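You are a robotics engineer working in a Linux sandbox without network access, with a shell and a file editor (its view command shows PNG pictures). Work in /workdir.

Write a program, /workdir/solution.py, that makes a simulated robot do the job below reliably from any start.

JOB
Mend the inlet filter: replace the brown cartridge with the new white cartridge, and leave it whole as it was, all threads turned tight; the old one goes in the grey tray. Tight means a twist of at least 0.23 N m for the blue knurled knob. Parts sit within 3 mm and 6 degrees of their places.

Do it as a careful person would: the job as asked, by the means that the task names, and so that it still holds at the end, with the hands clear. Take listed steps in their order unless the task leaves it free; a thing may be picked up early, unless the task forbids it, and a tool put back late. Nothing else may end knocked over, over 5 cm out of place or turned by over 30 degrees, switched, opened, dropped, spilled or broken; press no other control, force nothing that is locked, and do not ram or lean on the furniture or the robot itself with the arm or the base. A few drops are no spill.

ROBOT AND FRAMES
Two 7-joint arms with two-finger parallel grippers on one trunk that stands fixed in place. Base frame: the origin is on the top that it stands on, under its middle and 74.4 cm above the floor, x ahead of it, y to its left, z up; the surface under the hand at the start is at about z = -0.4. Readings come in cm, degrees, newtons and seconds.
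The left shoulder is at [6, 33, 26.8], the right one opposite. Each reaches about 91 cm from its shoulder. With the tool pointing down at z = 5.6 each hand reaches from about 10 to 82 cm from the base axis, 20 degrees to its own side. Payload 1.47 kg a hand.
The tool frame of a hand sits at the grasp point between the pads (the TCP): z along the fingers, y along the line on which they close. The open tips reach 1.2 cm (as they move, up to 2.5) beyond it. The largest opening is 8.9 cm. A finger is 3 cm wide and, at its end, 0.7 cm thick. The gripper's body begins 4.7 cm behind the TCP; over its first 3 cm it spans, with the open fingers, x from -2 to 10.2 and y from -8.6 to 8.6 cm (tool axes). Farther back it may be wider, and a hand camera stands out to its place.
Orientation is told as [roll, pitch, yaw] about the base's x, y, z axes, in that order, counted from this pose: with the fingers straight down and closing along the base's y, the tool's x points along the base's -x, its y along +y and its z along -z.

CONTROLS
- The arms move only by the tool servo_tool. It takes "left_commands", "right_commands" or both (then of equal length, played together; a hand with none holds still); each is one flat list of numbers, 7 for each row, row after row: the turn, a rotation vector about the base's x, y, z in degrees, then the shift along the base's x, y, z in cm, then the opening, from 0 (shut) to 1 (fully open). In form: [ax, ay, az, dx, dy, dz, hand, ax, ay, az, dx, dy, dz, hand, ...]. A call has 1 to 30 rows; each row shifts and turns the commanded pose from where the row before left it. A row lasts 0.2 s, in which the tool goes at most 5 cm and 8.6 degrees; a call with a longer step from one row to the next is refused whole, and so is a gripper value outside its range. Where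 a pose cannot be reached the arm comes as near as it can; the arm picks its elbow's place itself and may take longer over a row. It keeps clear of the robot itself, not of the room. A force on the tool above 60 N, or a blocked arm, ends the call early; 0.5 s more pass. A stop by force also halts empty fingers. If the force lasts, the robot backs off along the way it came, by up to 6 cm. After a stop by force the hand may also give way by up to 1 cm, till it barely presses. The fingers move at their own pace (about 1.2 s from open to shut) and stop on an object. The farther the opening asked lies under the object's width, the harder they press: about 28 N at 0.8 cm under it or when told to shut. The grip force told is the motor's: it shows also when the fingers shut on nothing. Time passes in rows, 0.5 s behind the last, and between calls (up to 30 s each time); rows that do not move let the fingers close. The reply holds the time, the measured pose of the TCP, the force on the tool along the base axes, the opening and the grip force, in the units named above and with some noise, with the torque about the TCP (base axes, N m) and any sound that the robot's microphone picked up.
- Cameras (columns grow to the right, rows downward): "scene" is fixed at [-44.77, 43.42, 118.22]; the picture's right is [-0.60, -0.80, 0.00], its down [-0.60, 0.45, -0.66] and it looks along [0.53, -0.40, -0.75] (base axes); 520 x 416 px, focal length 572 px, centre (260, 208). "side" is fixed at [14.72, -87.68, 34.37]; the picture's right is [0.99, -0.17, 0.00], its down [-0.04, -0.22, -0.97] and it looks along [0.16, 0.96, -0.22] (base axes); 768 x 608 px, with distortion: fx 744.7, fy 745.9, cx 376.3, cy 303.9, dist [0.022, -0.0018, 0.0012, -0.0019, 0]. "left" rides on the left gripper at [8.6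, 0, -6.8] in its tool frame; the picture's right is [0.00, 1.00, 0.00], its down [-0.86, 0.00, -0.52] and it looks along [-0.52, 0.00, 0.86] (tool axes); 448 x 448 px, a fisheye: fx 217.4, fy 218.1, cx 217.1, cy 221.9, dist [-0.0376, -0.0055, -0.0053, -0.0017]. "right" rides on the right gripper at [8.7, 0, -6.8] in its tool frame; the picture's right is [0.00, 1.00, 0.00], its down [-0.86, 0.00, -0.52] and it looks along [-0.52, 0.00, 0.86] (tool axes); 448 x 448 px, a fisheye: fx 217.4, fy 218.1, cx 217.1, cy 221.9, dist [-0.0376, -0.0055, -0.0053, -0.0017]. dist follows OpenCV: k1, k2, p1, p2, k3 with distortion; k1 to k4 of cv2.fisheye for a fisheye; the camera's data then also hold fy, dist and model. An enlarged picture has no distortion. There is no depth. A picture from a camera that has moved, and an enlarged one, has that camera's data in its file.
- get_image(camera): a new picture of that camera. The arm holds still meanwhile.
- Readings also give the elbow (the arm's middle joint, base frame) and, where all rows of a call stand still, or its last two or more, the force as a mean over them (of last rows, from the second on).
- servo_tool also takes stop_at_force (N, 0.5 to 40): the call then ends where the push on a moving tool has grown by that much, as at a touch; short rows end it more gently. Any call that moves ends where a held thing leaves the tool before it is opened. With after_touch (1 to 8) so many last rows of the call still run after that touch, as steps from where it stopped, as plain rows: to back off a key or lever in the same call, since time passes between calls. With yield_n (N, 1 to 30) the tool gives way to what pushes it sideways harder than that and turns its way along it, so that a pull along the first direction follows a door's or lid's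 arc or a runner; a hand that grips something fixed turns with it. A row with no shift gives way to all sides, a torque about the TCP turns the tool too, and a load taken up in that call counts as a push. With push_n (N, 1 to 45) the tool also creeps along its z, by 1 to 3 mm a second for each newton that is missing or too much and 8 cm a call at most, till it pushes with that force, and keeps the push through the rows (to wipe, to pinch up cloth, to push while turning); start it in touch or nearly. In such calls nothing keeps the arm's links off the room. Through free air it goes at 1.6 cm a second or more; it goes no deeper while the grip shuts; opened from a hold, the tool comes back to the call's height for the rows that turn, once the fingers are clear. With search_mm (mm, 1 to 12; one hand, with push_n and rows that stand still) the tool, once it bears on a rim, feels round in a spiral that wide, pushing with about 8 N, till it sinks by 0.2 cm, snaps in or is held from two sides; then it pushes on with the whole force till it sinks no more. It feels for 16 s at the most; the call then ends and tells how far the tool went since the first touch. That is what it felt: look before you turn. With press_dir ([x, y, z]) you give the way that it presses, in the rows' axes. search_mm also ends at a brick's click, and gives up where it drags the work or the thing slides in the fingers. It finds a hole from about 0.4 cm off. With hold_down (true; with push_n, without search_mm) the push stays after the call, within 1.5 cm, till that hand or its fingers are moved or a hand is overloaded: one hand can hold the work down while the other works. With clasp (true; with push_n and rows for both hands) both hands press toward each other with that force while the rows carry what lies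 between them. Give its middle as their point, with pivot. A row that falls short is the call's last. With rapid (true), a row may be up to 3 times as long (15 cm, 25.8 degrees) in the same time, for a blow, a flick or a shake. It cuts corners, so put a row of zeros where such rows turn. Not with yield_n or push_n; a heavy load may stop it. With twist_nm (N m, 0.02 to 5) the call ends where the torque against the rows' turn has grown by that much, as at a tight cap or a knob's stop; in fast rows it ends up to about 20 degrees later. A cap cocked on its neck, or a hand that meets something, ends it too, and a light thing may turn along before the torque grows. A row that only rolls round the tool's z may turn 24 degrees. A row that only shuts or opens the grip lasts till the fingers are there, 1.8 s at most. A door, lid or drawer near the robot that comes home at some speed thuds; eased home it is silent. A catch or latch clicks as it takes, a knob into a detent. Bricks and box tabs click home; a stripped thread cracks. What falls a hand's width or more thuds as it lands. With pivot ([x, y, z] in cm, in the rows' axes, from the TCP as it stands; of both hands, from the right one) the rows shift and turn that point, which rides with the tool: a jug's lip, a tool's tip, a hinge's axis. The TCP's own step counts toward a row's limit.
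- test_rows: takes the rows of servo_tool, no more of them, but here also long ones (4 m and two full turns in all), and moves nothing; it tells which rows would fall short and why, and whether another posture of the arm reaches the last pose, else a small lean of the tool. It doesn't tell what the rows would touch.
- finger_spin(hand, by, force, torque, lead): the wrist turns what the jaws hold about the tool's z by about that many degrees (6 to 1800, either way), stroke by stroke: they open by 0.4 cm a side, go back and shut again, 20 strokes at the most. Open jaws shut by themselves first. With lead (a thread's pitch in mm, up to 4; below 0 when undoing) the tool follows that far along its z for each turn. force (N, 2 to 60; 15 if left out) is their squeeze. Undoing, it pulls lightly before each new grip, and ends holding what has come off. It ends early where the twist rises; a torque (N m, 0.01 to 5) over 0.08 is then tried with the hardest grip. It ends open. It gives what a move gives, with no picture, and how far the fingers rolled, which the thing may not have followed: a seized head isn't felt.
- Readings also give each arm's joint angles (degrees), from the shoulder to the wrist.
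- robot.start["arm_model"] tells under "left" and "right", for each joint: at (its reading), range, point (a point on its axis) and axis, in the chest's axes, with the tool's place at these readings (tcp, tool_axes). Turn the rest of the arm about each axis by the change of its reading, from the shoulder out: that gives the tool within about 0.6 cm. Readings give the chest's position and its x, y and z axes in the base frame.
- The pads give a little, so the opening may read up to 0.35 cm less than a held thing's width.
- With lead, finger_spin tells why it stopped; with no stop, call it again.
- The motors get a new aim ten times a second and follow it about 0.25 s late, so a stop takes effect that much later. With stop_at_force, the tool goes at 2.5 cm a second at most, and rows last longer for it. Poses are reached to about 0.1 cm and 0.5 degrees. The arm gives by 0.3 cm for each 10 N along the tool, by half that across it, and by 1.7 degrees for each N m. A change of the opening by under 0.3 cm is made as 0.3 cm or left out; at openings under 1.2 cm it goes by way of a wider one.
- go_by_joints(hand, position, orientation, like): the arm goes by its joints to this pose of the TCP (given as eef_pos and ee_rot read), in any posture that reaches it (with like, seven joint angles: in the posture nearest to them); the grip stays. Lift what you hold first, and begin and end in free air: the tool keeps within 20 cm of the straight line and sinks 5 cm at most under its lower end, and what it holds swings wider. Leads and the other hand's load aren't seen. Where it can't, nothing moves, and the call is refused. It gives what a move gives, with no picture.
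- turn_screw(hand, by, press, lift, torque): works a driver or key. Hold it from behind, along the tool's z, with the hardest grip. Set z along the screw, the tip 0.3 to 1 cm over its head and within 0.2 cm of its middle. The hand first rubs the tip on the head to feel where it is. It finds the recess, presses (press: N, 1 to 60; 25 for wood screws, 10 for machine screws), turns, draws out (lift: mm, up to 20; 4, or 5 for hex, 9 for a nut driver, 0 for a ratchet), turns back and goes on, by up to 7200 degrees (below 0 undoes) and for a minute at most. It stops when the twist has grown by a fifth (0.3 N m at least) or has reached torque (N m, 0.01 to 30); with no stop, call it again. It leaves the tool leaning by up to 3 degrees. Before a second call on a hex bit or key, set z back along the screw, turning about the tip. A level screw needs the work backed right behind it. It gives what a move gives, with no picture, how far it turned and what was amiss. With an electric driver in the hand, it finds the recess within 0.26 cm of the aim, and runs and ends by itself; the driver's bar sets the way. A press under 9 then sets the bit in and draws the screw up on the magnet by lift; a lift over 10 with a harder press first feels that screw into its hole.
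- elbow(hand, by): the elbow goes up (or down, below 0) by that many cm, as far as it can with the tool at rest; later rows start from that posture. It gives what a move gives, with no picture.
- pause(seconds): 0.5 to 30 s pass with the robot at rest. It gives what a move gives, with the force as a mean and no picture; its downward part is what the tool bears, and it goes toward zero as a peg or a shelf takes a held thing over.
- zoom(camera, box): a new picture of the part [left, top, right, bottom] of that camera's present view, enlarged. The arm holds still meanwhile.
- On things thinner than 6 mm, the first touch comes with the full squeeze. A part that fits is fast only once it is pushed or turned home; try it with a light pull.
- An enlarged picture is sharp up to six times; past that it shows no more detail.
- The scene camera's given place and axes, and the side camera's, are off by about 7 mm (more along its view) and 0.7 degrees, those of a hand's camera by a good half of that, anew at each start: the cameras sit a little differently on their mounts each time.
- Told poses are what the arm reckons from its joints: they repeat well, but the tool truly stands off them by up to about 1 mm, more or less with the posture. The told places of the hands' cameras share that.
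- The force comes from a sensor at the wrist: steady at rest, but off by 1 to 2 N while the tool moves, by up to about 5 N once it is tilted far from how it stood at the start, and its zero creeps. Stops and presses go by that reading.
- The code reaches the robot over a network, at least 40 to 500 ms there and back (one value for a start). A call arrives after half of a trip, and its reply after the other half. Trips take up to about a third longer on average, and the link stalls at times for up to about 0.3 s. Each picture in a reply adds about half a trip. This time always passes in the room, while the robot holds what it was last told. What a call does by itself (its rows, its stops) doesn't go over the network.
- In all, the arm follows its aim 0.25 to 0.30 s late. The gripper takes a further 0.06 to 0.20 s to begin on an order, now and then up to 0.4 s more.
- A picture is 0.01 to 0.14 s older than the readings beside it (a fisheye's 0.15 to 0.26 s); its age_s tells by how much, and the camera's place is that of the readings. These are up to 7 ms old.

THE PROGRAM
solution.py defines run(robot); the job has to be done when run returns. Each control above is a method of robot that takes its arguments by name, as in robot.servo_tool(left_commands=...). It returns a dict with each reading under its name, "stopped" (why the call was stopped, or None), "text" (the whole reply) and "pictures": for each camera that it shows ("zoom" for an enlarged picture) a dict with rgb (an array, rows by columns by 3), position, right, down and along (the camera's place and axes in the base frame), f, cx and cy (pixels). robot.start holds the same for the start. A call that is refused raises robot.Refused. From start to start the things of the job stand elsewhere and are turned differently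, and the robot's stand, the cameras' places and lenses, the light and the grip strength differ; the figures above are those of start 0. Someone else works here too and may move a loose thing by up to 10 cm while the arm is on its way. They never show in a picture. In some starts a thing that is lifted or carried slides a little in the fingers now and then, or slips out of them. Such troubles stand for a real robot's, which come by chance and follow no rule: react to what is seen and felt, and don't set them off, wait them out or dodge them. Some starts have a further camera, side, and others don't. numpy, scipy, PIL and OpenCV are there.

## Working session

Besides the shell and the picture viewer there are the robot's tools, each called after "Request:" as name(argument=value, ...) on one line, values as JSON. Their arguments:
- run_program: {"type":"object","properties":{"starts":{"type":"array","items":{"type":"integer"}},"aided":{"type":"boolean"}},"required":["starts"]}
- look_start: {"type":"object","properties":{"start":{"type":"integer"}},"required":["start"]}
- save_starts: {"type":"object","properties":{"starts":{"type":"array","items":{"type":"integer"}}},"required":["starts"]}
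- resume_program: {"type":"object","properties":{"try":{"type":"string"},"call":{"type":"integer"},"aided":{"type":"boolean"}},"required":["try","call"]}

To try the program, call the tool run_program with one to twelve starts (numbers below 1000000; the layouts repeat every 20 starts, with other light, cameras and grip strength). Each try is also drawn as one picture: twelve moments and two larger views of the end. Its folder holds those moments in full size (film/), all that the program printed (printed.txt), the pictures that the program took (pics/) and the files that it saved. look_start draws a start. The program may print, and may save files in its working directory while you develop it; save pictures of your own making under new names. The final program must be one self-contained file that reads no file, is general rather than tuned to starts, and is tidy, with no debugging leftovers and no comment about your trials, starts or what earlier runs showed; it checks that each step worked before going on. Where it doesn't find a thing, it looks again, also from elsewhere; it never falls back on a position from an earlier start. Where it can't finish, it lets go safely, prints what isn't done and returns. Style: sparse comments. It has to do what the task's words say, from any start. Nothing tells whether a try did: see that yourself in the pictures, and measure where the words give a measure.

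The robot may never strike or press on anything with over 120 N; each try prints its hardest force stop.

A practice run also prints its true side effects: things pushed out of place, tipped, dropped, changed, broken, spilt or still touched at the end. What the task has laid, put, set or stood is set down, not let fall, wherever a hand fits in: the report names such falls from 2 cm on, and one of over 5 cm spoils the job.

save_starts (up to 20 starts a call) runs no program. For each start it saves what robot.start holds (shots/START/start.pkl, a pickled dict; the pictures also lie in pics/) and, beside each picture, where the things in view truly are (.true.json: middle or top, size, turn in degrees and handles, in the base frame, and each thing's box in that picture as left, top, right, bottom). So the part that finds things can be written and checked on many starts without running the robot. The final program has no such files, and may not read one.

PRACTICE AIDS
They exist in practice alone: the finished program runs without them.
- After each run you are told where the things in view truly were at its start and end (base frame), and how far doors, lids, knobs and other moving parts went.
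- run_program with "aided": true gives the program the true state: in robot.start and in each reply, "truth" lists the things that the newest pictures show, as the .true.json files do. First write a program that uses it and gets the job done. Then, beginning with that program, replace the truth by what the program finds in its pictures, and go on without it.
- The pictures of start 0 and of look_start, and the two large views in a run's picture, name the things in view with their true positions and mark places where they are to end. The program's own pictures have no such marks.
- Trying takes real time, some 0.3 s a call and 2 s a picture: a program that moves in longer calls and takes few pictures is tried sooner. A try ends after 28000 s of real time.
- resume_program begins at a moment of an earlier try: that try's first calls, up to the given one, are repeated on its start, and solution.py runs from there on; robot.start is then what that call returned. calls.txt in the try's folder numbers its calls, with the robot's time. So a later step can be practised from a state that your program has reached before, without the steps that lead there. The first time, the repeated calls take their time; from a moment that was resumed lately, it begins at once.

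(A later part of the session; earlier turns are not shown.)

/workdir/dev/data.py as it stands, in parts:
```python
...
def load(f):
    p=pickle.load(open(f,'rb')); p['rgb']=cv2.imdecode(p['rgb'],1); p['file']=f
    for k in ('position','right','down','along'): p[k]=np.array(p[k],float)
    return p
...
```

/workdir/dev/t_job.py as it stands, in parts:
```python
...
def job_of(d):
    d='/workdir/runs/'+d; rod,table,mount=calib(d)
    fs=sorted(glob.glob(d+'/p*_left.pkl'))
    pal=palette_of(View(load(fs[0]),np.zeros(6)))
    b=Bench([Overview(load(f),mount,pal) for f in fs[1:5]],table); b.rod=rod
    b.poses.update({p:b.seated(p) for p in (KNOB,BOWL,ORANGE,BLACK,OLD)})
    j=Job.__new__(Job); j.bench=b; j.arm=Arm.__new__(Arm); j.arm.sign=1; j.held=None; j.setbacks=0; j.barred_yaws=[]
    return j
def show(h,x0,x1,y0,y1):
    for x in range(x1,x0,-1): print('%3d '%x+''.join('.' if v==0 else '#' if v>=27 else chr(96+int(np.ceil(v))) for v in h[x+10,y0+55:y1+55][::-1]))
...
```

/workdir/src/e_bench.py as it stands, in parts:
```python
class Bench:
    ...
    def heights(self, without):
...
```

```bash
cd /workdir && cat src/f_job.py
```

```text
class Job:
    def __init__(self, robot):
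        self.robot = robot
        self.arm, self.idle_arm = Arm(robot, "left"), Arm(robot, "right")
        self.bench = None
        self.held = None  # the part in the fingers
        self.hold = None  # and its pose in the tool's frame
        self.setbacks, self.barred_yaws = 0, []  # within the present step
        self.trouble = None

    @property
    def favoured_yaw(self):
        return (90, 140, 45, 180, 10)[self.setbacks % 5]

    # Moving about

    def route(self, goal, shape, room, ceiling):
        """Poses that lead over all that is in the way, low while a part is carried; None if there are none."""
        arm, (place, yaw, lean, opening) = self.arm, goal
        start = (flat(arm.aim), arm.yaw, arm.lean, opening)
        stations = [start] + arm.line(flat(place), yaw, lean, step=2.0 if self.held else 3.0, start=start)
        levels, least = [], None
        for spot, heading, slant, _ in stations:
            points = spot + shape @ attitude(heading, slant).T
            tried = self.bench.table + np.arange(CARRY if self.held else CRUISE, ceiling) - points[:, 2].min()
            gaps = room.gap(points + tried[:, None, None] * UP)
            least = np.clip(gaps.max() - 0.1, 0.1, 0.8) if least is None else least
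            if gaps.max() < least:
                return None
            levels.append(tried[np.argmax(gaps >= min(2.0, gaps.max() - 0.2))])
        levels = ndimage.maximum_filter1d(levels, 3)
        levels[0], levels[-1] = max(levels[0], arm.aim[2]), max(levels[-1], place[2])
        levels = np.minimum(np.maximum.accumulate(levels), np.maximum.accumulate(levels[::-1])[::-1])
        apart = np.abs(np.subtract.outer(*[np.arange(len(levels))] * 2))
        poses = [(arm.aim, arm.yaw, arm.lean, arm.opening)]
        for (spot, *rest), level in zip(stations, np.max(levels - 2.0 * apart, 1)):
            poses += arm.line(spot + UP * level, *rest, step=3.7 if len(poses) > 1 else 2.0, start=poses[-1])
        return poses[1:] + arm.line(place, step=2.0, start=poses[-1])

    def ranked(self, options, hand, room):
        """Those of the options (place, yaw, lean, hover, cost) that leave room for the hand, cheapest first."""
        ranked = []
        for place, yaw, lean, hover, cost in options:
            yaw, axes = self.arm.unwound(place, yaw), attitude(yaw, lean)
            points = place + hand @ axes.T
            if room.gap(points + UP * hover) > 0.5:
                wrist = place - WRIST * axes[:, 2]
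                inward = flat(SHOULDER - wrist)
                forearm = wrist + np.outer([0, 6, 12, 18], unit(inward) + 0.35 * UP)
                cramped = room.gap(points[hand[:, 2] < -3]) < 0.2 or lean < -40 and room.gap(forearm) < 9
                cost += 2 * max(2.5 - room.gap(points), 0) ** 2 + 70 * cramped
                cost += abs(yaw - self.favoured_yaw) / 60 + max(abs(length(inward) - 38) - 20, 0) / 2
                ranked.append((place, yaw, lean, hover, cost))
        return sorted(ranked, key=lambda option: option[-1])

    def go(self, options, opening, part=None):
        """Goes to the best of the options, and stops by its hover above it."""
        arm, hand, room = self.arm, hand_shape(opening), self.bench.room(part)
        options = self.ranked(options, hand, room)
        if arm.twisted and not self.held:
            self.untwist()
        if self.held:
            shape, opening = np.vstack([hand, body(self.held, self.hold)]), arm.opening
        else:
            shape, room = hand, self.bench.room(None)
        for ceiling in (24, 36):
            for place, yaw, lean, hover, _ in options:
                poses = self.route((place + UP * hover, yaw, lean, opening), shape, room, ceiling)
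                if poses and arm.reaches(poses + arm.line(place, start=poses[-1])):
                    arm.play(poses + poses[-1:])
                    self.check_hold()
                    return place, yaw, lean
        self.untwist()
        raise Blocked("there is no clear way")

    def untwist(self):
        """Goes straight up and, where it can, into a posture that leaves the wrist its full range."""
        arm = self.arm
        with suppress(Fault):
            arm.move(flat(arm.aim) + UP * 41)
        if arm.place[2] > 34:
            with suppress(self.robot.Refused):
                arm.take_posture((34, 16, 40), 60, [30, -25, 0, 115, 0, 90, -90])

    def check_hold(self):
        if self.held and not self.arm.grips(self.held):
            raise Fault("the part left the fingers")

    def rise(self):
        """Draws the hand and its load straight up, clear of the rod if it is near."""
        arm = self.arm
        shape = np.vstack([hand_shape(arm.opening)] + ([body(self.held, self.hold)] if self.held else []))
        lowest = arm.aim[2] + (shape @ arm.aim_axes.T)[:, 2].min() - self.bench.table
        clear = ROD_TOP + 1.2 if length(flat(arm.aim - self.bench.rod)) < 4 else CARRY
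        if lowest < clear and arm.feel(arm.aim + UP * (clear - lowest), 15, 0.5):
            raise Fault("the hand was held back")
        self.check_hold()

    # Looking

    def survey(self):
        arm, views = self.arm, []
        self.untwist()
        for place, yaw in SURVEY:
            arm.move(place + turn([0, 0, 100 * self.setbacks]) @ [min(self.setbacks, 1) * 4, 0, 0], yaw)
            views.append(arm.look())
        self.bench = Bench(views, 0.0)
        return True

    def gauge(self):
        """Finds the rod's axis and the camera's mounting by looking round the cap, and its height by touch."""
        arm, bench = self.arm, self.bench
        cap, views = bench.poses[BOWL], []
        arm.move(flat(cap.centre) + UP * max(arm.aim[2], 30), self.favoured_yaw, 0.0, FULL_OPEN)
        for yaw, lean, rise in ((self.favoured_yaw, 0, 11), (STROKE[1], 0, 9), (100, -18, 9), (STROKE[0], 0, 7)):
            arm.move(mark_of(BOWL, cap) + UP * rise, yaw, lean)
            views.append(arm.close_up(mark_of(BOWL, cap), 5))
            if len(views) == 1:
                cap = fit(views, BOWL, cap, (2, 2, 0.5), reach=1.8)
        cap = fit(views, BOWL, cap, (2, 2, 0.7), mount=MOUNT_SPREAD, reach=1.5)
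        if cap.match < 0.6:
            raise Fault("the filter's cap was not recognised")
        top = cap.centre + UP * (BOWL.height / 2 + TIP)
        arm.move(top + UP * 4, opening=4.6)
        arm.steer(top + UP * 3, STROKE[0])
        if not arm.feel(top - UP * 1.5, 3, 0.15) or arm.place[2] > top[2] + 1.3:
            raise Fault("the cap was not felt where it was seen")
        table = arm.place[2] - TIP - BOWL.height - BOWL.seat
        arm.move(arm.aim + UP * 0.6)
        cap = fit(views, BOWL, standing(BOWL, cap.centre, table + BOWL.seat), (1, 1, 0), mount=MOUNT_SPREAD, reach=1.0)
        arm.mount = views[0].mount
        for view in bench.views:
            view.remount(arm.mount)
        bench = self.bench = Bench(bench.views, table)
        bench.rod = flat(cap.centre)
        note('gauge', bench.rod, bench.table, top[2] - arm.place[2] + 0.6, cap.match, arm.mount) #dev
        bench.poses.update({part: bench.seated(part) for part in (KNOB, BOWL, ORANGE, BLACK, OLD)})
        bench.poses[NEW] = standing(NEW, bench.poses[NEW].centre, bench.table)
        return True

    def look(self):
        view = self.arm.look()
        if self.held:
            self.bench.poses[self.held] = self.held_pose()
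            view.blank(view.bare, self.held, self.held_pose())
        return view

    def overlook(self, point):
        inward = unit(flat(MIDDLE - point))
        options = [(flat(point) + inward * shift + UP * (self.bench.table + 22), yaw, 0.0, 0.0, shift)
                   for shift in (0, 5, 10, 16, 24) for yaw in range(0, 360, 45)]
        self.go(options, self.arm.opening if self.held else FULL_OPEN, self.held)
        view = self.look()
        self.bench.review(view, self.held)
        return view

    def refit(self, part, pose, reach=1.0):
        """Looks closely at where a part should be."""
        view = self.arm.close_up(mark_of(part, pose), part.radius + 1.2 + reach)
        if self.bench.on_rod(pose):
            return self.bench.settled(part, best_of(fit([view], part, pose, (0.2, 0.2, 1), reach=span)
                                                    for span in (0.25, reach)))
        seen = fit([view], part, pose, tilt=(0, 0, 10 * pose.lies), reach=reach)
        return right_way_round([view], part, seen, self.bench.table) if part is KNOB and pose.tilt < 10 else seen

    def seek_on_rod(self, part):
        bench = self.bench
        guesses = [standing(part, bench.rod, bench.table + foot) for foot in np.arange(part.seat, ROD_TOP + 1, 1.2)]
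        view = self.arm.close_up(np.mean([mark_of(part, guess) for guess in guesses], 0), 7)
        return bench.settled(part, best_of(fit([view], part, guess, (0.2, 0.2, 1), (3, 3, 0)) for guess in guesses))

    def circle(self, point, radius):
        """Close-ups of a point from three sides."""
        views = []
        for heading in (200, 100, 0):
            options = [(point + attitude(yaw) @ [back, aside, -rise], yaw, 0.0, 0.0,
                        abs((yaw - heading + 180) % 360 - 180) / 8 + rise / 2 + abs(back - 3) + abs(aside))
                       for yaw, back, aside, rise in product(range(0, 360, 20), (3, -3, 8), (0, 6, -6), (9, 14))]
            self.go([option for option in options if length(option[0] - self.arm.aim) > 3], FULL_OPEN)
            views.append(self.arm.close_up(point, radius))
        return views

    def sightings(self, part):
        bench = self.bench
        for point in [bench.poses[part].centre] + [np.array(place) for place, _ in SURVEY[::-1]]:
            view = self.overlook(point)
            yield self.refit(part, bench.poses[part])
            if part is not KNOB and length(flat(self.arm.place - bench.rod)) < 12:
                yield self.seek_on_rod(part)
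            hints = []
            for place in bench.places_of(part, view):
                yield self.refit(part, standing(part, place, bench.table), 1.5)
                hints.append(any_pose([self.arm.close_up(place, 5.5)], part, place, bench.table))
                note('hint', part.name, hints[-1].centre, hints[-1].tilt, hints[-1].match) #dev
            hint = best_of(hint for hint in hints if bench.is_free_for(part, hint))
            if hint.match > 0.5:
                place = hint.centre if part.reversible else mark_of(part, hint)
                pose = any_pose(self.circle(place, 4 + part.height / 2), part, place, bench.table)
                yield bench.resting(part, pose)

    def locate(self, part):
        bench = self.bench
        if part is KNOB and bench.on_rod(bench.poses[part]) and self.grip_knob():
            return bench.seated(part)
        for pose in self.sightings(part):
            note('sighting', part.name, pose.centre, pose.tilt, pose.match, truth_of(part)) #dev
            if pose.match > (0.4 if pose.lies else 0.7) and bench.is_free_for(part, pose):
                bench.poses[part] = pose
                return pose
        raise Fault(f"the {part.name} was not found")

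    # Taking and setting down

    def grasp(self, part, pose, yaw, lean):
        """The TCP's place for gripping a part near its upper end."""
        axes = attitude(yaw, lean)
        if lean == 0 and pose.tilt < 15:
            return pose.centre + UP * (part.height / 2 - part.depth + TIP)
        end = pose.axis * np.sign(pose.axis[2] + 0.5)
        place = pose.centre + end * max(part.height / 2 - 1.5, 0) - axes @ [-0.4, 0, TIP - 0.9]
        lowest = place[2] + (hand_shape(2 * part.radius) @ axes.T)[:, 2].min()
        return place + UP * max(self.bench.table + 0.25 - lowest, 0)

    def ways_to_grip(self, part, pose):
        """The fingers close across the part's axis, best at a lean from which it can be stood upright."""
        heading = heading_of(pose.axis)
        for yaw in (heading, heading + 180) if pose.lies else range(0, 360, 15):
            for lean in (0.0,) if self.bench.on_rod(pose) else (0.0, 18.0, 28.0, -30.0, -70.0):
                _, turns = righting(pose.axis @ attitude(yaw, lean))
                cost = abs(lean) / 3 + 60 * (turns % 2 if part.reversible else turns)
                cost += sum(15 * np.cos(np.radians(yaw - barred)) ** 6 for barred in self.barred_yaws)
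                for back in (0, 3, 6) if part is BOWL and pose.lies else (0,):
                    yield self.grasp(part, pose, yaw, lean) - back * pose.axis, yaw, lean, 4.5, cost + 5 * back

    def straddle(self, part, pose):
        """Brings the open fingers round a part; gives its pose as last seen."""
        arm = self.arm
        place, yaw, lean = self.go(self.ways_to_grip(part, pose), 2 * part.radius + 1.8, part)
        seen = self.refit(part, pose, 0.6)
        note('hover', part.name, yaw, lean, seen.centre - pose.centre, seen.match) #dev
        if seen.match < (0.3 if pose.lies else 0.55) or length(mark_of(part, seen) - mark_of(part, pose)) > 0.7:
            raise Fault(f"the {part.name} is no longer where it was")
        place = place + self.grasp(part, seen, yaw, lean) - self.grasp(part, pose, yaw, lean)
        arm.steer(place + UP * 3.3, yaw, lean)
        if arm.feel(place, 5, 0.4) and arm.place[2] > place[2] + 0.4:
            self.barred_yaws.append(yaw)
            raise Blocked("the fingers met something")
        return seen

    def pick(self, part, pose):
        if part is KNOB and self.bench.on_rod(pose):
            return self.unscrew()
        try:
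            seen = self.straddle(part, pose)
        except Blocked:
            if pose.lies:
                self.roll_clear(part, pose)
            raise
        self.arm.fingers(2 * part.radius - 0.9)
        if not self.arm.grips(part):
            raise Fault(f"the {part.name} was not gripped")
        self.take(part, seen)
        self.rise()

    def roll_clear(self, part, pose):
        """Draws a lying part by its top away from what it lies against."""
        arm, room = self.arm, self.bench.room(part)
        side = unit(np.cross(pose.axis, UP))
        side = max(side, -side, key=lambda way: sum(room.gap([pose.centre + 4 * way + UP * up]) for up in (0, 3, 6)))
        reach = rest_height(part, pose.axis) + TIP
        self.rise()
        top, _, _ = self.go([(pose.centre - 0.6 * side - reach * attitude(yaw, lean)[:, 2], yaw, lean, 2.5, lean / 2)
                             for yaw in (heading_of(side), heading_of(-side)) for lean in (0, 14, 24)], 1.4, part)
        if arm.feel(top - UP, 3):
            arm.play(arm.line(arm.aim + 4.2 * side, step=0.3), push_n=4)
            arm.adopt()

    def take(self, part, pose):
        between_pads = self.arm.axes * [1, 0, 1]
        self.held = part
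        self.hold = Pose((pose.centre - self.arm.place) @ between_pads, unit(pose.axis @ between_pads))

    def held_pose(self):
        return Pose(self.arm.place + self.arm.axes @ self.hold.centre, self.arm.axes @ self.hold.axis)
< truncated lines 287-301 >
...t([view], part, guess, (1, 1, 0), reach=0.4)
        slid = best_of(fit([view], part, guess, (1, 1, 1), (10, 10, 0), reach=reach) for reach in (0.8, 1.5))
        note('held', part.name, (slid.centre - guess.centre) @ arm.axes, slid.tilt, slid.match, (seen.centre - arm.place) @ arm.axes, seen.match, truth_of(part), 'SLID' * bool(slid.match > seen.match + 0.15)) #dev
        if slid.match > seen.match + 0.15:
            seen = slid
        elif length(seen.centre - guess.centre) < 0.22:
            seen.centre = (seen.centre + guess.centre) / 2
        if seen.match > 0.5:
            self.take(part, seen)
        return seen.match > 0.5

    def bring(self, spots):
        """Holds the part over one of the spots, upright or else on its side; gives the TCP's place on landing."""
        part, hold, hand = self.held, self.hold, hand_shape(2 * self.held.radius + 1.5)
        lean, turns = righting(hold.axis)
        drop = -(np.vstack([hand, body(part, hold)]) @ attitude(0, lean).T)[:, 2].min()
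        room, options = self.bench.room(part), []
        for (rank, spot), yaw in product(enumerate(spots), range(0, 360, 15)):
            axes, cost = attitude(yaw, lean), 3.0 * rank
            if turns:
                laid = Pose(spot + UP * rest_height(part, axes @ hold.axis), axes @ hold.axis)
                cost += min((way[-1] for way in self.ranked(self.ways_to_grip(part, laid), hand, room)), default=200)
            options.append((spot - flat(axes @ hold.centre) + UP * drop, yaw, lean, CARRY, cost))
        return self.go(options, 2 * part.radius + 1.5, part)[0]

    def set_down(self, place, ground):
        arm, part = self.arm, self.held
        touched = arm.feel(place + UP * 1.0, 3, 0.5) or arm.feel(place - UP * 1.0, 3, 0.2)
        note('down', part.name, place, arm.yaw, arm.lean, arm.place[2] - place[2]) #dev
        if not touched or arm.place[2] > place[2] + 1.2:
            self.bench.shunned += length(flat(CELLS - place)) < 4
            raise Fault(f"the {part.name} did not come down where it should")
        self.release()
        pose = self.bench.poses[part]
        pose.centre[2] = ground + rest_height(part, pose.axis)

    def park(self):
        lean, turns = righting(self.hold.axis)
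        near, elbow_room = (MIDDLE, 14) if turns or lean < -35 else (self.arm.place, 9)
        spots = self.bench.free_spots(self.held, near, elbow_room)
        place, hold = self.bring(spots), self.hold
        self.bench.review(self.look(), self.held)
        self.inspect_hold()
        still_free = self.bench.free_spots(self.held, near, elbow_room)
        if max(length(spots[0] - still_free[0]) / 6, length(hold.centre - self.hold.centre),
               2 * length(hold.axis - self.hold.axis)) > 0.5:
            place = self.bring(still_free)
        self.set_down(place, self.bench.table)

    def scrap(self):
        bench = self.bench
        self.overlook(bench.tray.centre)
        floor = bench.free_spots(OLD, bench.tray.centre, 5, in_tray=True)[0] + UP * TRAY_FLOOR
        place = self.bring([floor + turn([0, 0, bench.tray.yaw]) @ [shift, 0, 0] for shift in (0, 2.8, -2.8)])
        view = self.look()
        if np.nansum(view.plan(view.bare, floor[2])[bench.tray.outside(CELLS) < -1]) > 6:
            raise Fault("the tray is no longer where it was")
        self.set_down(place, floor[2])

    # Work on the rod

    def held_straight(self):
        return -self.hold.axis[2] > np.cos(np.radians(5)) and abs(self.hold.centre[0]) < 0.5

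    def align(self, yaws):
        """Holds the part over the rod; gives the yaw, or None if it is not straight in the fingers."""
        part = self.held
        if not self.held_straight():
            return None
        seat = self.bench.seated(part).centre
        fall = ROD_TOP + 2 - part.seat
        aside = np.array([3.8 if part is KNOB else 0, 0, 0])  # or the cap would lie behind it, blue on blue
        options = [(seat - attitude(yaw) @ (self.hold.centre + aside), yaw, 0.0, fall, 0.0) for yaw in yaws]
        _, yaw, _ = self.go(options, 2 * part.radius + 1.5, part)
        if not (self.inspect_hold() and self.held_straight()):
            return None
        self.arm.move(seat + UP * fall - attitude(yaw) @ self.hold.centre, step=1.5)
        return yaw

    def lower(self, foot, yaw, force, step):
        """Lowers the held part along the rod's axis; tells whether it met resistance."""
        arm = self.arm
        place = standing(self.held, self.bench.rod, self.bench.table + foot).centre - attitude(yaw) @ self.hold.centre
        arm.adopt()
        arm.play([(flat(place) + UP * (arm.aim[2] - 0.1), yaw, 0.0, arm.opening)])
        return arm.feel(place, force, step)

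    def foot_height(self):
        return self.held_pose().centre[2] - self.held.height / 2 - self.bench.table

    def slide_on(self, yaw):
        arm, part = self.arm, self.held
        self.lower(ROD_TOP + 0.5, yaw, 5, 0.5)
        if not self.lower(ROD_TOP - 0.6, yaw, 6, 0.3):
            self.lower(part.seat - 0.5, yaw, 8, 0.4)
        for _ in range(3):
            note('foot', self.foot_height() - part.seat, arm.reading('ft_force')) #dev
            if self.foot_height() < part.seat + 0.25:
                break
            arm.wiggle()
            note('search', arm.reply['stopped']) #dev
            arm.move(arm.aim + UP * 0.1)
            arm.feel(arm.aim - UP * (self.foot_height() - part.seat + 0.5), 8, 0.4)
        self.check_hold()
        if self.foot_height() > part.seat + 0.8:
            raise Fault(f"the {part.name} did not slide home")
        self.release()

    def grip_knob(self):
        """Tells whether the knob is on the rod, and holds it if so."""
        arm, bench = self.arm, self.bench
        place = bench.rod + UP * (bench.table + KNOB.seat + 0.55 + TIP)
        if length(arm.aim - place) > 1:
            self.go([(place, STROKE[0], 0.0, 3.0, 0.0)], 5.2, KNOB)
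            arm.steer(place + UP * 2.4, STROKE[0])
        if arm.feel(place, 5):
            return False
        arm.fingers(KNOB_SHUT)
        return arm.grips(KNOB)

    def regrip(self, place, yaw):
        arm = self.arm
        opened = (arm.aim, arm.yaw, arm.lean, KNOB_OPEN)
        arm.play([opened] + arm.line(place, yaw, 0.0, start=opened))
        arm.adopt()
        arm.play([(place, yaw, 0.0, KNOB_OPEN)] + [(place, yaw, 0.0, KNOB_SHUT)] * 2)
        if not arm.grips(KNOB):
            raise Fault("the knob was not gripped")

    def lift_knob(self):
        """Pulls lightly on the gripped knob, and takes it off if it is loose; tells whether it was."""
        arm, place = self.arm, self.arm.aim
        if arm.feel(place + UP * 0.8, 4, 0.1):
            arm.play([(place, arm.yaw, arm.lean, arm.opening)])
            return False
        self.take(KNOB, standing(KNOB, arm.place, self.bench.table + ROD_TOP + 0.7))
        self.rise()
        return True

    def unscrew(self):
        arm, bench = self.arm, self.bench
        place = bench.rod + UP * arm.aim[2]
        for stroke in range(24):
            if stroke:
                self.regrip(place, STROKE[0])
            place = place + UP * STROKE_LEAD * (stroke < 14)
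            arm.play(arm.line(place, STROKE[1]))
            if self.lift_knob():
                note('strokes', stroke + 1) #dev
                return
        raise Fault("the knob did not come off")

    def start_thread(self):
        """Sets the held knob on the rod and gives it a first turn; gives the height of its foot."""
        arm = self.arm
        self.lower(ROD_TOP + 0.5, STROKE[1], 3, 0.4)
        if not self.lower(KNOB.seat + 0.2, STROKE[1], 3, 0.1):
            raise Fault("the knob did not meet the rod")
        foot = self.foot_height()
        note('knob lands', foot) #dev
        self.held, self.bench.poses[KNOB] = None, self.bench.seated(KNOB)
        arm.play([(arm.aim - UP * 0.08, arm.yaw, arm.lean, arm.opening)])
        return foot

    def screw_down(self, foot):
        """Turns the gripped knob till it seats, slowly near the end; tells whether it then got tight."""
        arm, bench = self.arm, self.bench
        place = arm.aim
        for stroke in range(20):
            if stroke or arm.yaw < STROKE[1] - 5:
                place = bench.rod + UP * max(place[2], bench.table + KNOB.seat + 0.35 + TIP)
                self.regrip(place, STROKE[1])
            count = 18 if foot - stroke * STROKE_LEAD > KNOB.seat + 0.35 else 60
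            poses = [(place - UP * STROKE_LEAD * t, STROKE[1] + (STROKE[0] - STROKE[1]) * t, 0.0, KNOB_SHUT)
                     for t in np.arange(1, count + 1) / count]
            place = poses[-1][0]
            if arm.play(poses, twist_nm=0.12) and self.tighten():
                note('tight after', stroke, arm.yaw) #dev
                return True
        return False

    def tighten(self):
        """Tells whether small steps bring the twist up to the torque, or as near to it as the pads allow."""
        arm = self.arm
        self.regrip(self.bench.rod + UP * arm.aim[2], STROKE[1] - 40)
        twists = []
        for step in range(36):
            twists.append([arm.twist(yaw) for yaw in [arm.yaw - 3] * 3])  # the reading flutters
            if SPY.truth: arm.look() #dev
            note('twist', arm.yaw, np.array(twists[-1]), SPY.truth.get('blue knurled knob', {}).get('yaw')) #dev
            peaks, means = np.max(twists, 1), np.mean(twists, 1)
            if means.max() > max(2 * TORQUE - 0.01 * step, 1.15 * TORQUE) or np.sum(peaks > 2.2 * TORQUE) > 1:
                print(f"The knob took a twist of {means.max():.2f} N m, {peaks.max():.2f} at the peak.")
                return True
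            if step > 6 and peaks[-8:].max() < 0.55 * TORQUE:
                break
        return False

    def knob_is_home(self):
        arm, bench = self.arm, self.bench
        top = bench.rod + UP * (bench.table + KNOB.seat + KNOB.height + TIP + 0.15)
        arm.fingers(KNOB_OPEN)
        arm.move(top + UP * 2, step=1.5)
        arm.fingers(1.6)
        arm.feel(top - UP * 0.5, 3, 0.15)
        excess = arm.place[2] - top[2]
        note('knob top', excess) #dev
        arm.move(top + UP * 3)
        return -0.3 < excess < min(0.17 + 0.03 * self.setbacks, 0.3)

    # The steps: each does what is next and tells whether its aim is seen to be reached

    def take_off(self, part):
        if not self.held:
            pose = self.locate(part)
            if pose.tilt < 10 and length(flat(pose.centre - self.bench.rod)) > part.radius + 5.5:
                return True
            self.pick(part, pose)
        self.park()

    def discard(self):
        if not self.held:
            pose = self.locate(OLD)
            if self.bench.tray.outside(pose.centre) < -1.2 and pose.centre[2] < self.bench.table + 3:
                return True
            self.pick(OLD, pose)
        if abs(righting(self.hold.axis)[0]) < 20:
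            self.scrap()
        else:
            self.park()

    def clear_rod(self):
        """The rest need not wait for a brown cartridge that has got away; the last step sees to it."""
        astray = self.setbacks > 4 and not self.held and not self.bench.on_rod(self.bench.poses[OLD])
        return astray or self.discard()

    def put_on(self, part):
        if not self.held:
            pose = self.locate(part)
            if length(pose.centre - self.bench.seated(part).centre) < 0.1:
                return True
            self.pick(part, pose)
        yaw = self.align(range(0, 360, 15))
        if yaw is None:
            self.park()
        else:
            self.slide_on(yaw)

    def screw_on(self):
        foot = KNOB.seat
        if not self.held:
            pose = self.locate(KNOB)
            if not self.bench.on_rod(pose):
                self.pick(KNOB, pose)
            elif self.lift_knob():
                return self.park()  # it may lie cocked, and the table squares it
        if self.held:
            if self.align(STROKE[1:]) is None:
                return self.park()
            foot = self.start_thread()
        tight = self.screw_down(foot)
        if not self.knob_is_home():
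            if self.setbacks < 6 and self.grip_knob():
                self.unscrew()
                self.park()
            raise Fault("the knob did not run down to the cap")
        if not tight:
            raise Fault("the knob did not get tight")
        return True

    def recover(self):
        """Lets go of what is not held fast, and gets clear."""
        arm = self.arm
        arm.reply = self.robot.pause(seconds=0.5)
        if self.held and not arm.grips(self.held):
            self.release()
        elif not self.held:
            arm.fingers(max(arm.opening, arm.reading("width") + 1.2))
        if self.bench:
            self.rise()

    def persist(self, step, *parts):
        self.setbacks, self.barred_yaws = 0, []
        for _ in range(16):
            try:
                if self.trouble:
                    self.recover()
                self.trouble = None
                if step(*parts):
                    return
            except (Fault, self.robot.Refused, ValueError) as fault:
                note('FAULT', step.__name__, [part.name for part in parts], fault, type(fault).__name__ * isinstance(fault, ValueError)) #dev
                self.setbacks, self.trouble = self.setbacks + 1, fault
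                if self.setbacks > 8:
                    break
        raise Fault(self.trouble or "too many attempts came to nothing")

    def prepare(self):
        self.idle_arm.move(flat(self.idle_arm.aim) + [0, -5 * min(self.setbacks, 1), 41 + 2 * (self.setbacks % 3)])
        self.idle_arm.take_posture((30, 72, 42), 150, [45, 0, -105, 85, 0, 90, -90])
        return True

    def withdraw(self):
        if self.held:
            self.park()
        if self.bench:
            self.go([(MIDDLE + UP * 36, yaw, 0.0, 0.0, 0.0) for yaw in range(0, 360, 45)], FULL_OPEN)
        return True


def run(robot):
    robot = Spy(robot) #dev
    job = Job(robot)
    steps = [("make room for the left arm", job.prepare), ("find the things", job.survey),
             ("measure the filter", job.gauge),
             *[(f"take off the {part.name}", job.take_off, part) for part in (KNOB, BOWL, ORANGE, BLACK)],
             ("take out the brown cartridge", job.clear_rod),
             *[(f"put on the {part.name}", job.put_on, part) for part in (NEW, BLACK, ORANGE, BOWL)],
             ("screw the knob tight", job.screw_on), ("have the brown cartridge in the tray", job.discard)]
    try:
        while steps:
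            note('STEP', steps[0][0]) #dev
            job.persist(*steps[0][1:])
            steps.pop(0)
        print("Done.")
    except Fault as fault:
        print(f"Stopped, as {fault}. Not done: {'; '.join(step[0] for step in steps)}.")
    try:
        job.persist(job.withdraw)
    except Fault as fault:
        print(f"The hand is not clear, as {fault}.")
```

```bash
cd /workdir && sed -n 283,304p src/f_job.py; cat dev/t_park.py dev/t_402.py dev/t_402b.py dev/t_402c.py dev/t_job.py; cat dev/ed.py; ls runs | tail -20
```

```text
        self.hold = Pose((pose.centre - self.arm.place) @ between_pads, unit(pose.axis @ between_pads))

    def held_pose(self):
        return Pose(self.arm.place + self.arm.axes @ self.hold.centre, self.arm.axes @ self.hold.axis)

    def release(self):
        arm, part = self.arm, self.held
        pose = self.held_pose()
        if part.reversible and pose.tilt > 90:
            pose.axis = -pose.axis
        self.bench.poses[part] = Pose(pose.centre, UP if pose.tilt < 18 else pose.axis)
        self.held = None
        arm.fingers(2 * part.radius + 1.5)

    def inspect_hold(self):
        """Looks how the part sits in the fingers; tells whether that could be made out."""
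        arm, part, guess = self.arm, self.held, self.held_pose()
        view = arm.close_up(mark_of(part, guess), part.radius + 2)
        seen = fit([view], part, guess, (1, 1, 0), reach=0.4)
        slid = best_of(fit([view], part, guess, (1, 1, 1), (10, 10, 0), reach=reach) for reach in (0.8, 1.5))
        note('held', part.name, (slid.centre - guess.centre) @ arm.axes, slid.tilt, slid.match, (seen.centre - arm.place) @ arm.axes, seen.match, truth_of(part), 'SLID' * bool(slid.match > seen.match + 0.15)) #dev
        if slid.match > seen.match + 0.15:
from t_job import *
seen=set()
for d in sorted(glob.glob('/workdir/runs/0[23][0-9]_start*'),reverse=True):
    k=int(d.split('start')[-1])%20
    if k in seen or not os.path.exists(d+'/notes.log'): continue
    try: j=job_of(d.split('/')[-1])
    except Exception as e: continue
    seen.add(k); b=j.bench; out=[]
    for part in (KNOB,BOWL,ORANGE,BLACK):
        s=b.free_spots(part,b.rod,9); h=ndimage.distance_transform_edt(b.heights(part)==0)
        out.append('(%d,%d)%.0f'%(s[0][0],s[0][1],h[int(s[0][0])+10,int(s[0][1])+55])); b.poses[part]=standing(part,s[0],b.table)
    t=b.free_spots(OLD,b.tray.centre,5,True)[0]
    print(k,*out,'tray %.1f'%b.tray.outside(t))
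from t_job import *
import json
D='/workdir/runs/037_start402/pics/'
def pic(n,kind):
    p=json.load(open(D+f'{n}_{kind}.json')); p['rgb']=cv2.imread(D+f'{n}_{kind}.png')[:,:,::-1].copy(); return p
j=job_of('038_start402'); b=j.bench; rod,table,mount=calib('/workdir/runs/038_start402')
pal=palette_of(View(load(sorted(glob.glob('/workdir/runs/038_start402/p*_left.pkl'))[0]),np.zeros(6)))
if __name__=='__main__':
    print({k:v for k,v in json.load(open(D+'805_left.json')).items() if k!='dist'})
from t_402 import *
true=standing(BLACK,np.array([21.3,10.4,0]),table)
b.poses.update({NEW:b.seated(NEW),BOWL:standing(BOWL,np.array([23,0.1,0]),table),KNOB:standing(KNOB,np.array([32.2,-7.9,0]),table),ORANGE:standing(ORANGE,np.array([27,43,0]),table),OLD:standing(OLD,np.array([21.3,-13.4,0]),table+.4)})
ns=sorted(int(f.split('/')[-1].split('_')[0]) for f in glob.glob(D+'*_left.png'))
for n in ns[-10:]:
    v=Overview(pic('%03d'%n,'left'),mount,pal); P=b.places_of(BLACK,v)
    print(n,v.place.round(),[tuple(p[:2].round().astype(int).tolist()) for p in P], 'hue %.2f'%(sample(v.hues['black'],v.project(true.centre[None]+[1.3,0,1.2]))[0]-v.plain['black']))
M=[]
for f in sorted(glob.glob(D+'1[0-2]??_zoom.png')):
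    v=View(pic(f.split('/')[-1].split('_')[0],'zoom'),mount)
    if unit(true.centre-v.place)@v.axes[:,2]>0.995: M.append(fit([v],BLACK,true,reach=1.5).match)
print(np.array(M))
from t_402 import *
true=standing(BLACK,np.array([21.3,10.4,0]),table)
V=[]
for f in sorted(glob.glob(D+'1[0-2]??_zoom.png')):
    v=View(pic(f.split('/')[-1].split('_')[0],'zoom'),mount)
    if unit(true.centre-v.place)@v.axes[:,2]>0.995: V.append(v)
def rehue(v,k): v.hues['black']=-v.light.max(2)+k*v.hues['blue']; return v
for k in (0,0.5,1,1.5):
    print(k,np.array([fit([rehue(v,k)],BLACK,true,reach=1.5).match for v in V]),np.array([fit([v],BLACK,true,reach=0.5).match for v in V]))
mosaic([v.picture['rgb']*1.5 for v in V[:4]],4,220)
from data import *
import re,sys
exec(src('a_head','b_view','c_table','d_arm','e_bench','f_job'))
np.set_printoptions(precision=2,suppress=True,linewidth=200)
def calib(d):
    l=[l for l in open(d+'/notes.log') if ' gauge ' in l][-1]
    a=re.findall(r'\[([^\]]*)\]',l); return np.array(a[0].split(),float),float(l.split(']')[1].split()[0]),np.array(a[1].split(),float)
def job_of(d):
    d='/workdir/runs/'+d; rod,table,mount=calib(d)
    fs=sorted(glob.glob(d+'/p*_left.pkl'))
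    pal=palette_of(View(load(fs[0]),np.zeros(6)))
    b=Bench([Overview(load(f),mount,pal) for f in fs[1:5]],table); b.rod=rod
    b.poses.update({p:b.seated(p) for p in (KNOB,BOWL,ORANGE,BLACK,OLD)})
    j=Job.__new__(Job); j.bench=b; j.arm=Arm.__new__(Arm); j.arm.sign=1; j.held=None; j.setbacks=0; j.barred_yaws=[]
    return j
def show(h,x0,x1,y0,y1):
    for x in range(x1,x0,-1): print('%3d '%x+''.join('.' if v==0 else '#' if v>=27 else chr(96+int(np.ceil(v))) for v in h[x+10,y0+55:y1+55][::-1]))
if __name__=='__main__':
    j=job_of('027_start202'); b=j.bench
    pose=Pose(np.array([26.5,21.6,2.25]),unit(np.array([3.75,2,0])))
    print(pickle.load(open('/workdir/runs/027_start202/p136_zoom.pkl','rb'))['truth']['leaflet'])
    b.poses[BOWL]=pose
    show(b.heights(None),8,45,0,45)
    hand=hand_shape(7.5); room=b.room(BOWL)
    for place,yaw,lean,hover,cost in j.ways_to_grip(BOWL,pose):
        pts=place+hand@attitude(yaw,lean).T+UP*hover
        g=room.gap(pts[:,None]); print(round(yaw),lean,round(g.min(),1),hand[g.argmin()],cost)
def sub(name,*pairs):
    f='/workdir/src/'+name+'.py'; s=open(f).read()
    for a,b in zip(pairs[::2],pairs[1::2]):
        assert s.count(a)==1,(name,s.count(a),a[:70]); s=s.replace(a,b)
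    open(f,'w').write(s)
def redef(name,head,new):
    """replace the def/class starting with head up to the next one of equal or lower indent"""
    import re
    f='/workdir/src/'+name+'.py'; s=open(f).read(); assert s.count(head)==1,(head,s.count(head))
    i=s.index(head); i0=s.rfind('\n',0,i)+1; ind=i-i0
    m=re.compile(r'\n\n+ {0,%d}[^ \n]'%ind).search(s,i)
    j=m.start()+1 if m else len(s)
    open(f,'w').write(s[:i0]+new.lstrip('\n')+s[j:])
036_start304
036_start310
036_start311
036_start312
036_start313
036_start322
037_start322
037_start402
037_start407
037_start410
037_start411
037_start412
037_start414
037_start415
037_start416
037_start417
037_start418
037_start419
038_start322
038_start402
```

```bash
cd /workdir && cat dev/drops.py dev/roll.py dev/spy.py; cat dev/sum.py dev/moved.py; cat runs/037_start402/printed.txt; ls runs/037_start402; grep -c . runs/038_start402/notes.log; grep -E 'FAULT|gauge|down' runs/038_start402/notes.log
```

```text
_go = Job.go
def go(self, options, opening, part=None):
    """practice only: lets a carried part go now and then, to exercise the recovery"""
    rng, bench, held = self.rng, self.bench, self.held
    if held and held not in self.done and rng.random() < {KNOB: 0.5, BOWL: 0.5, NEW: 0.7, OLD: 0.4}.get(held, 0.15):
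        self.done.add(held)
        high = rng.random() < 0.4 and held is not BOWL
        spot = bench.free_spots(held, bench.rod + rng.normal(0, 6, 3), 9)[0]
        if high:
            spot = bench.rod + unit(flat(spot - bench.rod)) * rng.uniform(2, 6) + UP * bench.table
        lean = 0.0 if high else {KNOB: -65., BOWL: -40.}.get(held, rng.choice([-60., -80.]))
        shape = np.vstack([hand_shape(2 * held.radius), body(held, self.hold)])
        drop = -(shape @ attitude(0, lean).T)[:, 2].min() + (14.5 if high else 0.5 if held in (OLD, NEW) else 3)
        _go(self, [(spot - flat(attitude(yaw, lean) @ self.hold.centre) + UP * drop, yaw, lean, 0.0, rng.uniform(0, 3)) for yaw in range(0, 360, 30)], 2 * held.radius + 1.5, held)
        note('DROP', held.name, high, lean, spot)
        self.arm.fingers(2 * held.radius + 2)
        raise Fault('let go')
    return _go(self, options, opening, part)
Job.go = go
_feel = Arm.feel
def rod_drop(name):
    orig = getattr(Job, name)
    def f(self, *a):
        if self.held and self.bench.on_rod(self.held_pose()) and (name, self.held) not in self.done and self.rng.random() < 0.12:
            self.done.add((name, self.held))
            if name == 'rise': self.arm.move(self.arm.aim + UP * self.rng.uniform(0.3, 1.0) * (14.3 - self.foot_height()), step=0.5)
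            note('DROP rod', name, self.held.name)
            self.arm.fingers(2 * self.held.radius + 2)
            raise Fault('let go')
        return orig(self, *a)
    setattr(Job, name, f)
for n in ('rise', 'slide_on', 'start_thread'): rod_drop(n)
SEED = 1

_init = Job.__init__
def init(self, robot):
    _init(self, robot)
    self.rng = np.random.default_rng(int(abs(self.robot.start['left_eef_pos'][0]) * 1000) + SEED); self.done = set()
Job.__init__ = init
_run = run
def run(robot):
    try: _run(robot)
    except Exception:
        import traceback; note('CRASH', traceback.format_exc()); print('CRASH')


_gauge = Job.gauge
def gauge(self):
    """practice only: lays the white cartridge on its side and rolls it to the leaflet or the tray"""
    _gauge(self)
    arm, bench = self.arm, self.bench
    pose = self.locate(NEW)
    ways = Job.ways_to_grip
    Job.ways_to_grip = lambda s, part, p: [w for w in ways(s, part, p) if w[2] == 28]
    self.pick(NEW, pose)
    Job.ways_to_grip = ways
    self.park()
    Job.ways_to_grip = lambda s, part, p: [w for w in ways(s, part, p) if w[2] == 0]
    self.pick(NEW, self.locate(NEW))
    Job.ways_to_grip = ways
    spot = bench.free_spots(NEW, bench.rod + [12, 0, 0], 9)[0]
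    tall = CELLS[(bench.fixed > 8) & (CELLS[..., 0] > 25)]
    goal = tall[np.argsort(length(flat(tall - spot)))[:30]].mean(0)
    way = unit(flat(goal - spot))
    drop = -(np.vstack([hand_shape(5), body(NEW, self.hold)]) @ attitude(0).T)[:, 2].min()
    place = self.go([(spot + UP * drop, heading_of(way) + s, 0.0, 5, 0) for s in (90, -90)], 5.7, NEW)[0]
    self.set_down(place, bench.table)
    note('DROP roll', spot, way)
    self.go([(spot - 4.5 * way + UP * 4.5, heading_of(way) + s, 0.0, 5, 0) for s in (0, 90, -90)], 1.4)
    arm.move(arm.aim - UP * 5)
    arm.move(arm.aim + way * 5, step=2.5)
    return True
Job.gauge = gauge
def run(robot):
    robot = Spy(robot); job = Job(robot)
    try:
        job.persist(job.prepare); job.persist(job.survey); job.gauge()
        job.persist(job.take_off, NEW)
        print('Done.')
    except Exception:
        import traceback; note('CRASH', traceback.format_exc()); print('CRASH')
class Spy:
    """development only: logs calls, keeps truth"""
    def __init__(s,r):
        global SPY; SPY=s; s.t=0; s.read=None; s.r=r; s.start=r.start; s.Refused=r.Refused; s.truth={}; s.n=0; s.up(r.start); s.log=open('calls.log','w'); s.k=0
        for c in ('left','right'):
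            if c in r.start.get('pictures',{}): s.keep(c,r.start['pictures'][c])
    def up(s,r):
        for t in r.get('truth',[]): s.truth[t['name']]=t
    def keep(s,c,p):
        import pickle
        q=dict(p); q['rgb']=cv2.imencode('.png',p['rgb'])[1]; q['truth']=dict(s.truth); q['read']=getattr(s,'read',None)
        pickle.dump(q,open('p%03d_%s.pkl'%(s.n,c),'wb'))
    def __getattr__(s,name):
        def call(**kw):
            r=getattr(s.r,name)(**kw); s.n+=1; s.up(r)
            h='right' if 'right_commands' in kw else 'left'
            o={k:(len(v)//7 if k.endswith('commands') else v) for k,v in kw.items()}
            if h+'_eef_pos' in r:
                s.t=r['time']; s.read={k:v for k,v in r.items() if k.startswith('left_')}
                ex={k:v for k,v in r.items() if not k.startswith(('left_','right_','chest','truth','text','pictures','time','stopped')) and 'allow a turn' not in k}
                print(s.n,name,*o.values(),'t',r['time'],r[h+'_eef_pos'],r[h+'_ee_rot'],'F',r[h+'_ft_force'],'T',r[h+'_torque'],'w',r[h+'_width'],r[h+'_finger_force'],'E',np.round(r[h+'_elbow']),'J7',r[h+'_joint angles'][6],(r['stopped'] or '')[:75],ex or '',file=s.log,flush=True)
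            else: print(s.n,name,o,r['text'][:110] if name=='test_rows' else '',file=s.log,flush=True)
            for c,p in r.get('pictures',{}).items(): s.keep(c,p)
            return r
        return call


import builtins
_notes=open('notes.log','w')
SPY=None
np.set_printoptions(precision=2,suppress=True,linewidth=200)
def note(*a): builtins.print(SPY and SPY.n,*[round(float(x),2) if isinstance(x,(float,np.floating)) else x for x in a],file=_notes,flush=True)
def truth_of(part):
    t=SPY.truth.get({'knob':'blue knurled knob','bowl':'clear filter bowl','orange ring':'orange softener ring','black ring':'black carbon ring'}.get(part.name,part.name))
    return (t['centre'],t['tilt']) if t else ''


import sys,glob,re
for d in sorted(glob.glob(f'/workdir/runs/{sys.argv[1]}_start*'),key=lambda d:int(d.split('start')[-1])):
    try: L=open(d+'/notes.log').read().splitlines()
    except OSError: continue
    pat=sys.argv[2] if len(sys.argv)>2 else 'FAULT|REVIEW|search'
    hits=[l[:150] for l in L if re.search(pat,l)]
    print(d.split('/')[-1],open(d+'/printed.txt').read().strip()[-400:][:90] if 'Done.' not in open(d+'/printed.txt').read() else 'Done')
    for l in hits[:int(sys.argv[3]) if len(sys.argv)>3 else 6]: print('    ',l)
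import sys,glob,pickle
for d in sorted(glob.glob(f'/workdir/runs/{sys.argv[1]}_start*')):
    last={}
    for f in sorted(glob.glob(d+'/p*.pkl')):
        t=pickle.load(open(f,'rb'))['truth']
        for k in ('leaflet','grey tray'):
            if k in t:
                c=(t[k]['centre'],t[k]['yaw'])
                if k in last and last[k][0]!=c: print(d.split('/')[-1],k,last[k][1],f.split('/')[-1],last[k][0],c)
                last[k]=(c,f.split('/')[-1])
Stopped, as the black ring was not found. Not done: put on the black ring; put on the orange ring; put on the bowl; screw the knob tight; have the brown cartridge in the tray.
calls.txt
film
film.png
pics
printed.txt
solution.py
82
25 gauge [15.5  14.53  0.  ] -0.55 -0.02 0.87 [ 0.05 -0.45 -0.11 -0.58  0.06 -0.78]
76 down knob [22.    0.99  2.21] 90.0 0.0 -0.09
98 down bowl [31.   -3.99  8.78] 90.0 0.0 -0.03
120 down orange ring [26.99 42.99  2.01] 30.0 0.0 -0.01
143 down black ring [43.01 -6.04  2.19] 105.0 0.0 2.48
143 FAULT take_off ['black ring'] the black ring did not come down where it should 
151 down black ring [46.02 -9.02  2.19] 135.0 0.0 0.06
175 down brown cartridge [ 20.   -17.06   4.99] 90.0 0.0 0.01
```

```bash
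cd /workdir/dev && time python t_park.py | sort -n
```

```text
0 (31,3)7 (31,14)8 (26,-5)6 (18,-9)6 tray -6.0
1 (31,6)9 (28,16)8 (28,-2)6 (16,-9)6 tray -6.0
2 (22,1)6 (31,-4)8 (27,43)9 (43,-6)9 tray -6.0
3 (28,7)7 (29,20)8 (17,0)7 (25,-1)6 tray -6.0
4 (29,3)8 (29,22)8 (23,-4)6 (15,-7)6 tray -6.0
5 (16,10)7 (34,27)8 (32,10)6 (18,2)6 tray -6.0
6 (34,17)7 (35,6)8 (17,3)6 (29,25)6 tray -6.0
7 (29,11)8 (24,2)8 (28,24)6 (35,-1)8 tray -6.0
8 (37,12)8 (38,22)8 (18,11)6 (32,5)6 tray -6.0
9 (29,25)6 (15,2)7 (29,4)6 (36,30)6 tray -6.0
10 (37,9)9 (34,-1)8 (33,17)6 (18,-2)6 tray -6.0
11 (35,13)9 (32,23)8 (31,5)7 (19,-1)6 tray -6.0
12 (30,13)7 (33,1)8 (25,20)6 (39,11)7 tray -6.0
13 (31,17)7 (17,-1)9 (34,25)6 (30,33)6 tray -6.0
14 (15,8)8 (38,11)8 (18,-1)6 (31,-7)6 tray -6.0
15 (35,16)8 (35,6)8 (14,11)7 (31,24)7 tray -6.0
16 (31,33)7 (38,25)8 (16,12)6 (25,10)6 tray -6.0
17 (35,0)8 (14,11)8 (35,10)7 (16,-2)6 tray -6.0
18 (29,25)6 (14,4)7 (32,7)6 (29,34)7 tray -6.0
19 (31,-2)7 (34,8)8 (16,-5)6 (14,11)7 tray -6.0
real	0m31.021s
user	0m31.149s
sys	0m0.054s
```

```bash
cd /workdir/dev && cat > t_l2.py <<'E'
from t_job import *
j=job_of('038_start402'); b=j.bench
show(b.heights(None),5,60,-35,55)
print(pickle.load(open(sorted(glob.glob('/workdir/runs/038_start402/p*.pkl'))[8],'rb'))['truth']['leaflet'])
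E
python t_l2.py; grep -E '^14[0-4] ' ../runs/038_start402/calls.log
```

```text
 60 ..........................................................................................
 59 ..........................................................................................
 58 ..........................................................................................
 57 ..........................................................................................
 56 ............a.............................................................................
 55 ...........abcde..........................................................................
 54 ...........abdefghij......................................................................
 53 ...........acdefghijlmn...................................................................
 52 ..........abcdfghijklmnopq................................................................
 51 ..........abcefghijklmnoqrstuwx...........................................................
 50 .........abcdefghjklnoprsuvxy#####........................................................
 49 .........acdfghjklnoqrtxyz###########.....................................................
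 48 .......bcdfghjlmnstuvwz################ww.................................................
 47 .....bcefhinopqrstwxxyz###############zxxwww..............................................
 46 ..abdjklmnopttuuuvwxyz################zyyxxxwwwb..........................................
 45 bdeghjkmqqrrttuuvxyz##################zzzzyyxxxxbaa.......................................
 44 acdfghikmqrstuvwxyz#######################zzzzz#dccb......................................
 43 .acdeghjkmstvwxyz###############################fedd......................................
 42 ..abdegijkmnwx##################################gfff......................................
 41 ...abdfghjkmnp###################################hgc......................................
 40 .....bceghjkmnpq###############################yyji.......................................
 39 ......bdegijkmnpq##############################xxkh.......................................
 38 .......bdegijkmnpqs############################wwod.......................................
 37 .........degijkmnpqst##########################uumc.......................................
 36 ............aijlmnpqstv#######################ttti........................................
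 35 ................lmnpqstv######################sssg........................................
 34 ....................pqstvw##################zqqqmc........................................
 33 .......................stvwy################zpppk.........................................
 32 ..........................awyz##############nnnnh.........................................
 31 ..............................e###########llllmmd.........................................
 30 ..................................cdefghiilkkkkkb.........................................
 29 ......................................cdeghhijjh..........................................
 28 .........................................cdefhhf..........................................
 27 .............................................cdc.............................ccc..........
 26 ...................................................................ccccccccccccc..........
 25 ................................................................ccccc..........c..........
 24 ................................................................c..............c..........
 23 ................................................................c..............c..........
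 22 ................................................................c..............c..........
 21 ................................................................cc.............c..........
 20 ................................................................cc.............cc.........
 19 .................................................................c.............cc.........
 18 ...................................cccmmmmccc....................c..............c.........
 17 ................................abcccmnnnnmccccccb...............c..............c.........
 16 ...............................aabcccmnnnnmccccccc.......d.......c..............c.........
 15 ...............................aabcccmnnnnmccba........ddddd.....c..........ccccc.........
 14 .....................aa.......aaccccbmnnnnmcc..........dd.dd.....ccccccccccccc.....aaaaaaa
 13 ...............aaaaaaaaaaaaa....aaacaammmmccc..........ddddd.....ccc...............aaaaaaa
 12 ...............aaaaaaaaaaaaa.......a...abcba...........dddd.......................aaaaaaaa
 11 ...............aaaaaaaaaaaaa......................................................aaaaaaaa
 10 ...............aaaaaaaaaaaaa......................................................aaaaaaaa
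  9 ...............aaaaaaaaaaaaa......................................................aaaaaaaa
  8 ...............aaaaaaaaaaaaa......................................................aaaaaaaa
  7 ...............aaaaaaaaaaaaa......................................................aaaaaaaa
  6 ...............aaaaaaaaaaaaa......................................................aaaaaaaa
{'name': 'leaflet', 'centre': [41.0, 24.6, 12.8], 'size': [42.0, 19.3, 26.5], 'yaw': -106.0, 'tilt': 0, 'foot_top_z': [-0.5, 26.1]}
140 servo_tool 23 t 259.0 [43.09, -6.03, 7.12] [0.1, 0.1, 104.7] F [0.2, 0.1, -0.5] T [-0.02, 0.03, 0.0] w 4.13 27.3 E [21. 24. 51.] J7 -19.0  
141 get_image {'camera': 'left'} 
142 zoom {'camera': 'left', 'box': [143, 212, 289, 358]} 
143 servo_tool 8 3 t 262.1 [43.58, -6.68, 4.67] [-0.8, 1.2, 104.6] F [0.1, 0.2, -0.7] T [-0.04, 0.01, -0.02] w 4.08 27.0 E [22. 23. 50.] J7 -17.4 stopped in row 8 (left hand): the force on the tool changed by as much as w {'the left forearm leant on something, up to 46 N': '', 'hardest press of base, trunk or arm so far': '39 N'}
144 pause 0.5 t 263.3 [43.67, -6.71, 4.78] [-0.9, 1.3, 104.6] F [0.1, 0.1, -0.7] T [-0.03, 0.01, -0.02] w 4.08 27.3 E [22. 23. 50.] J7 -17.4  {'hardest press of base, trunk or arm so far': '39 N'}
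```

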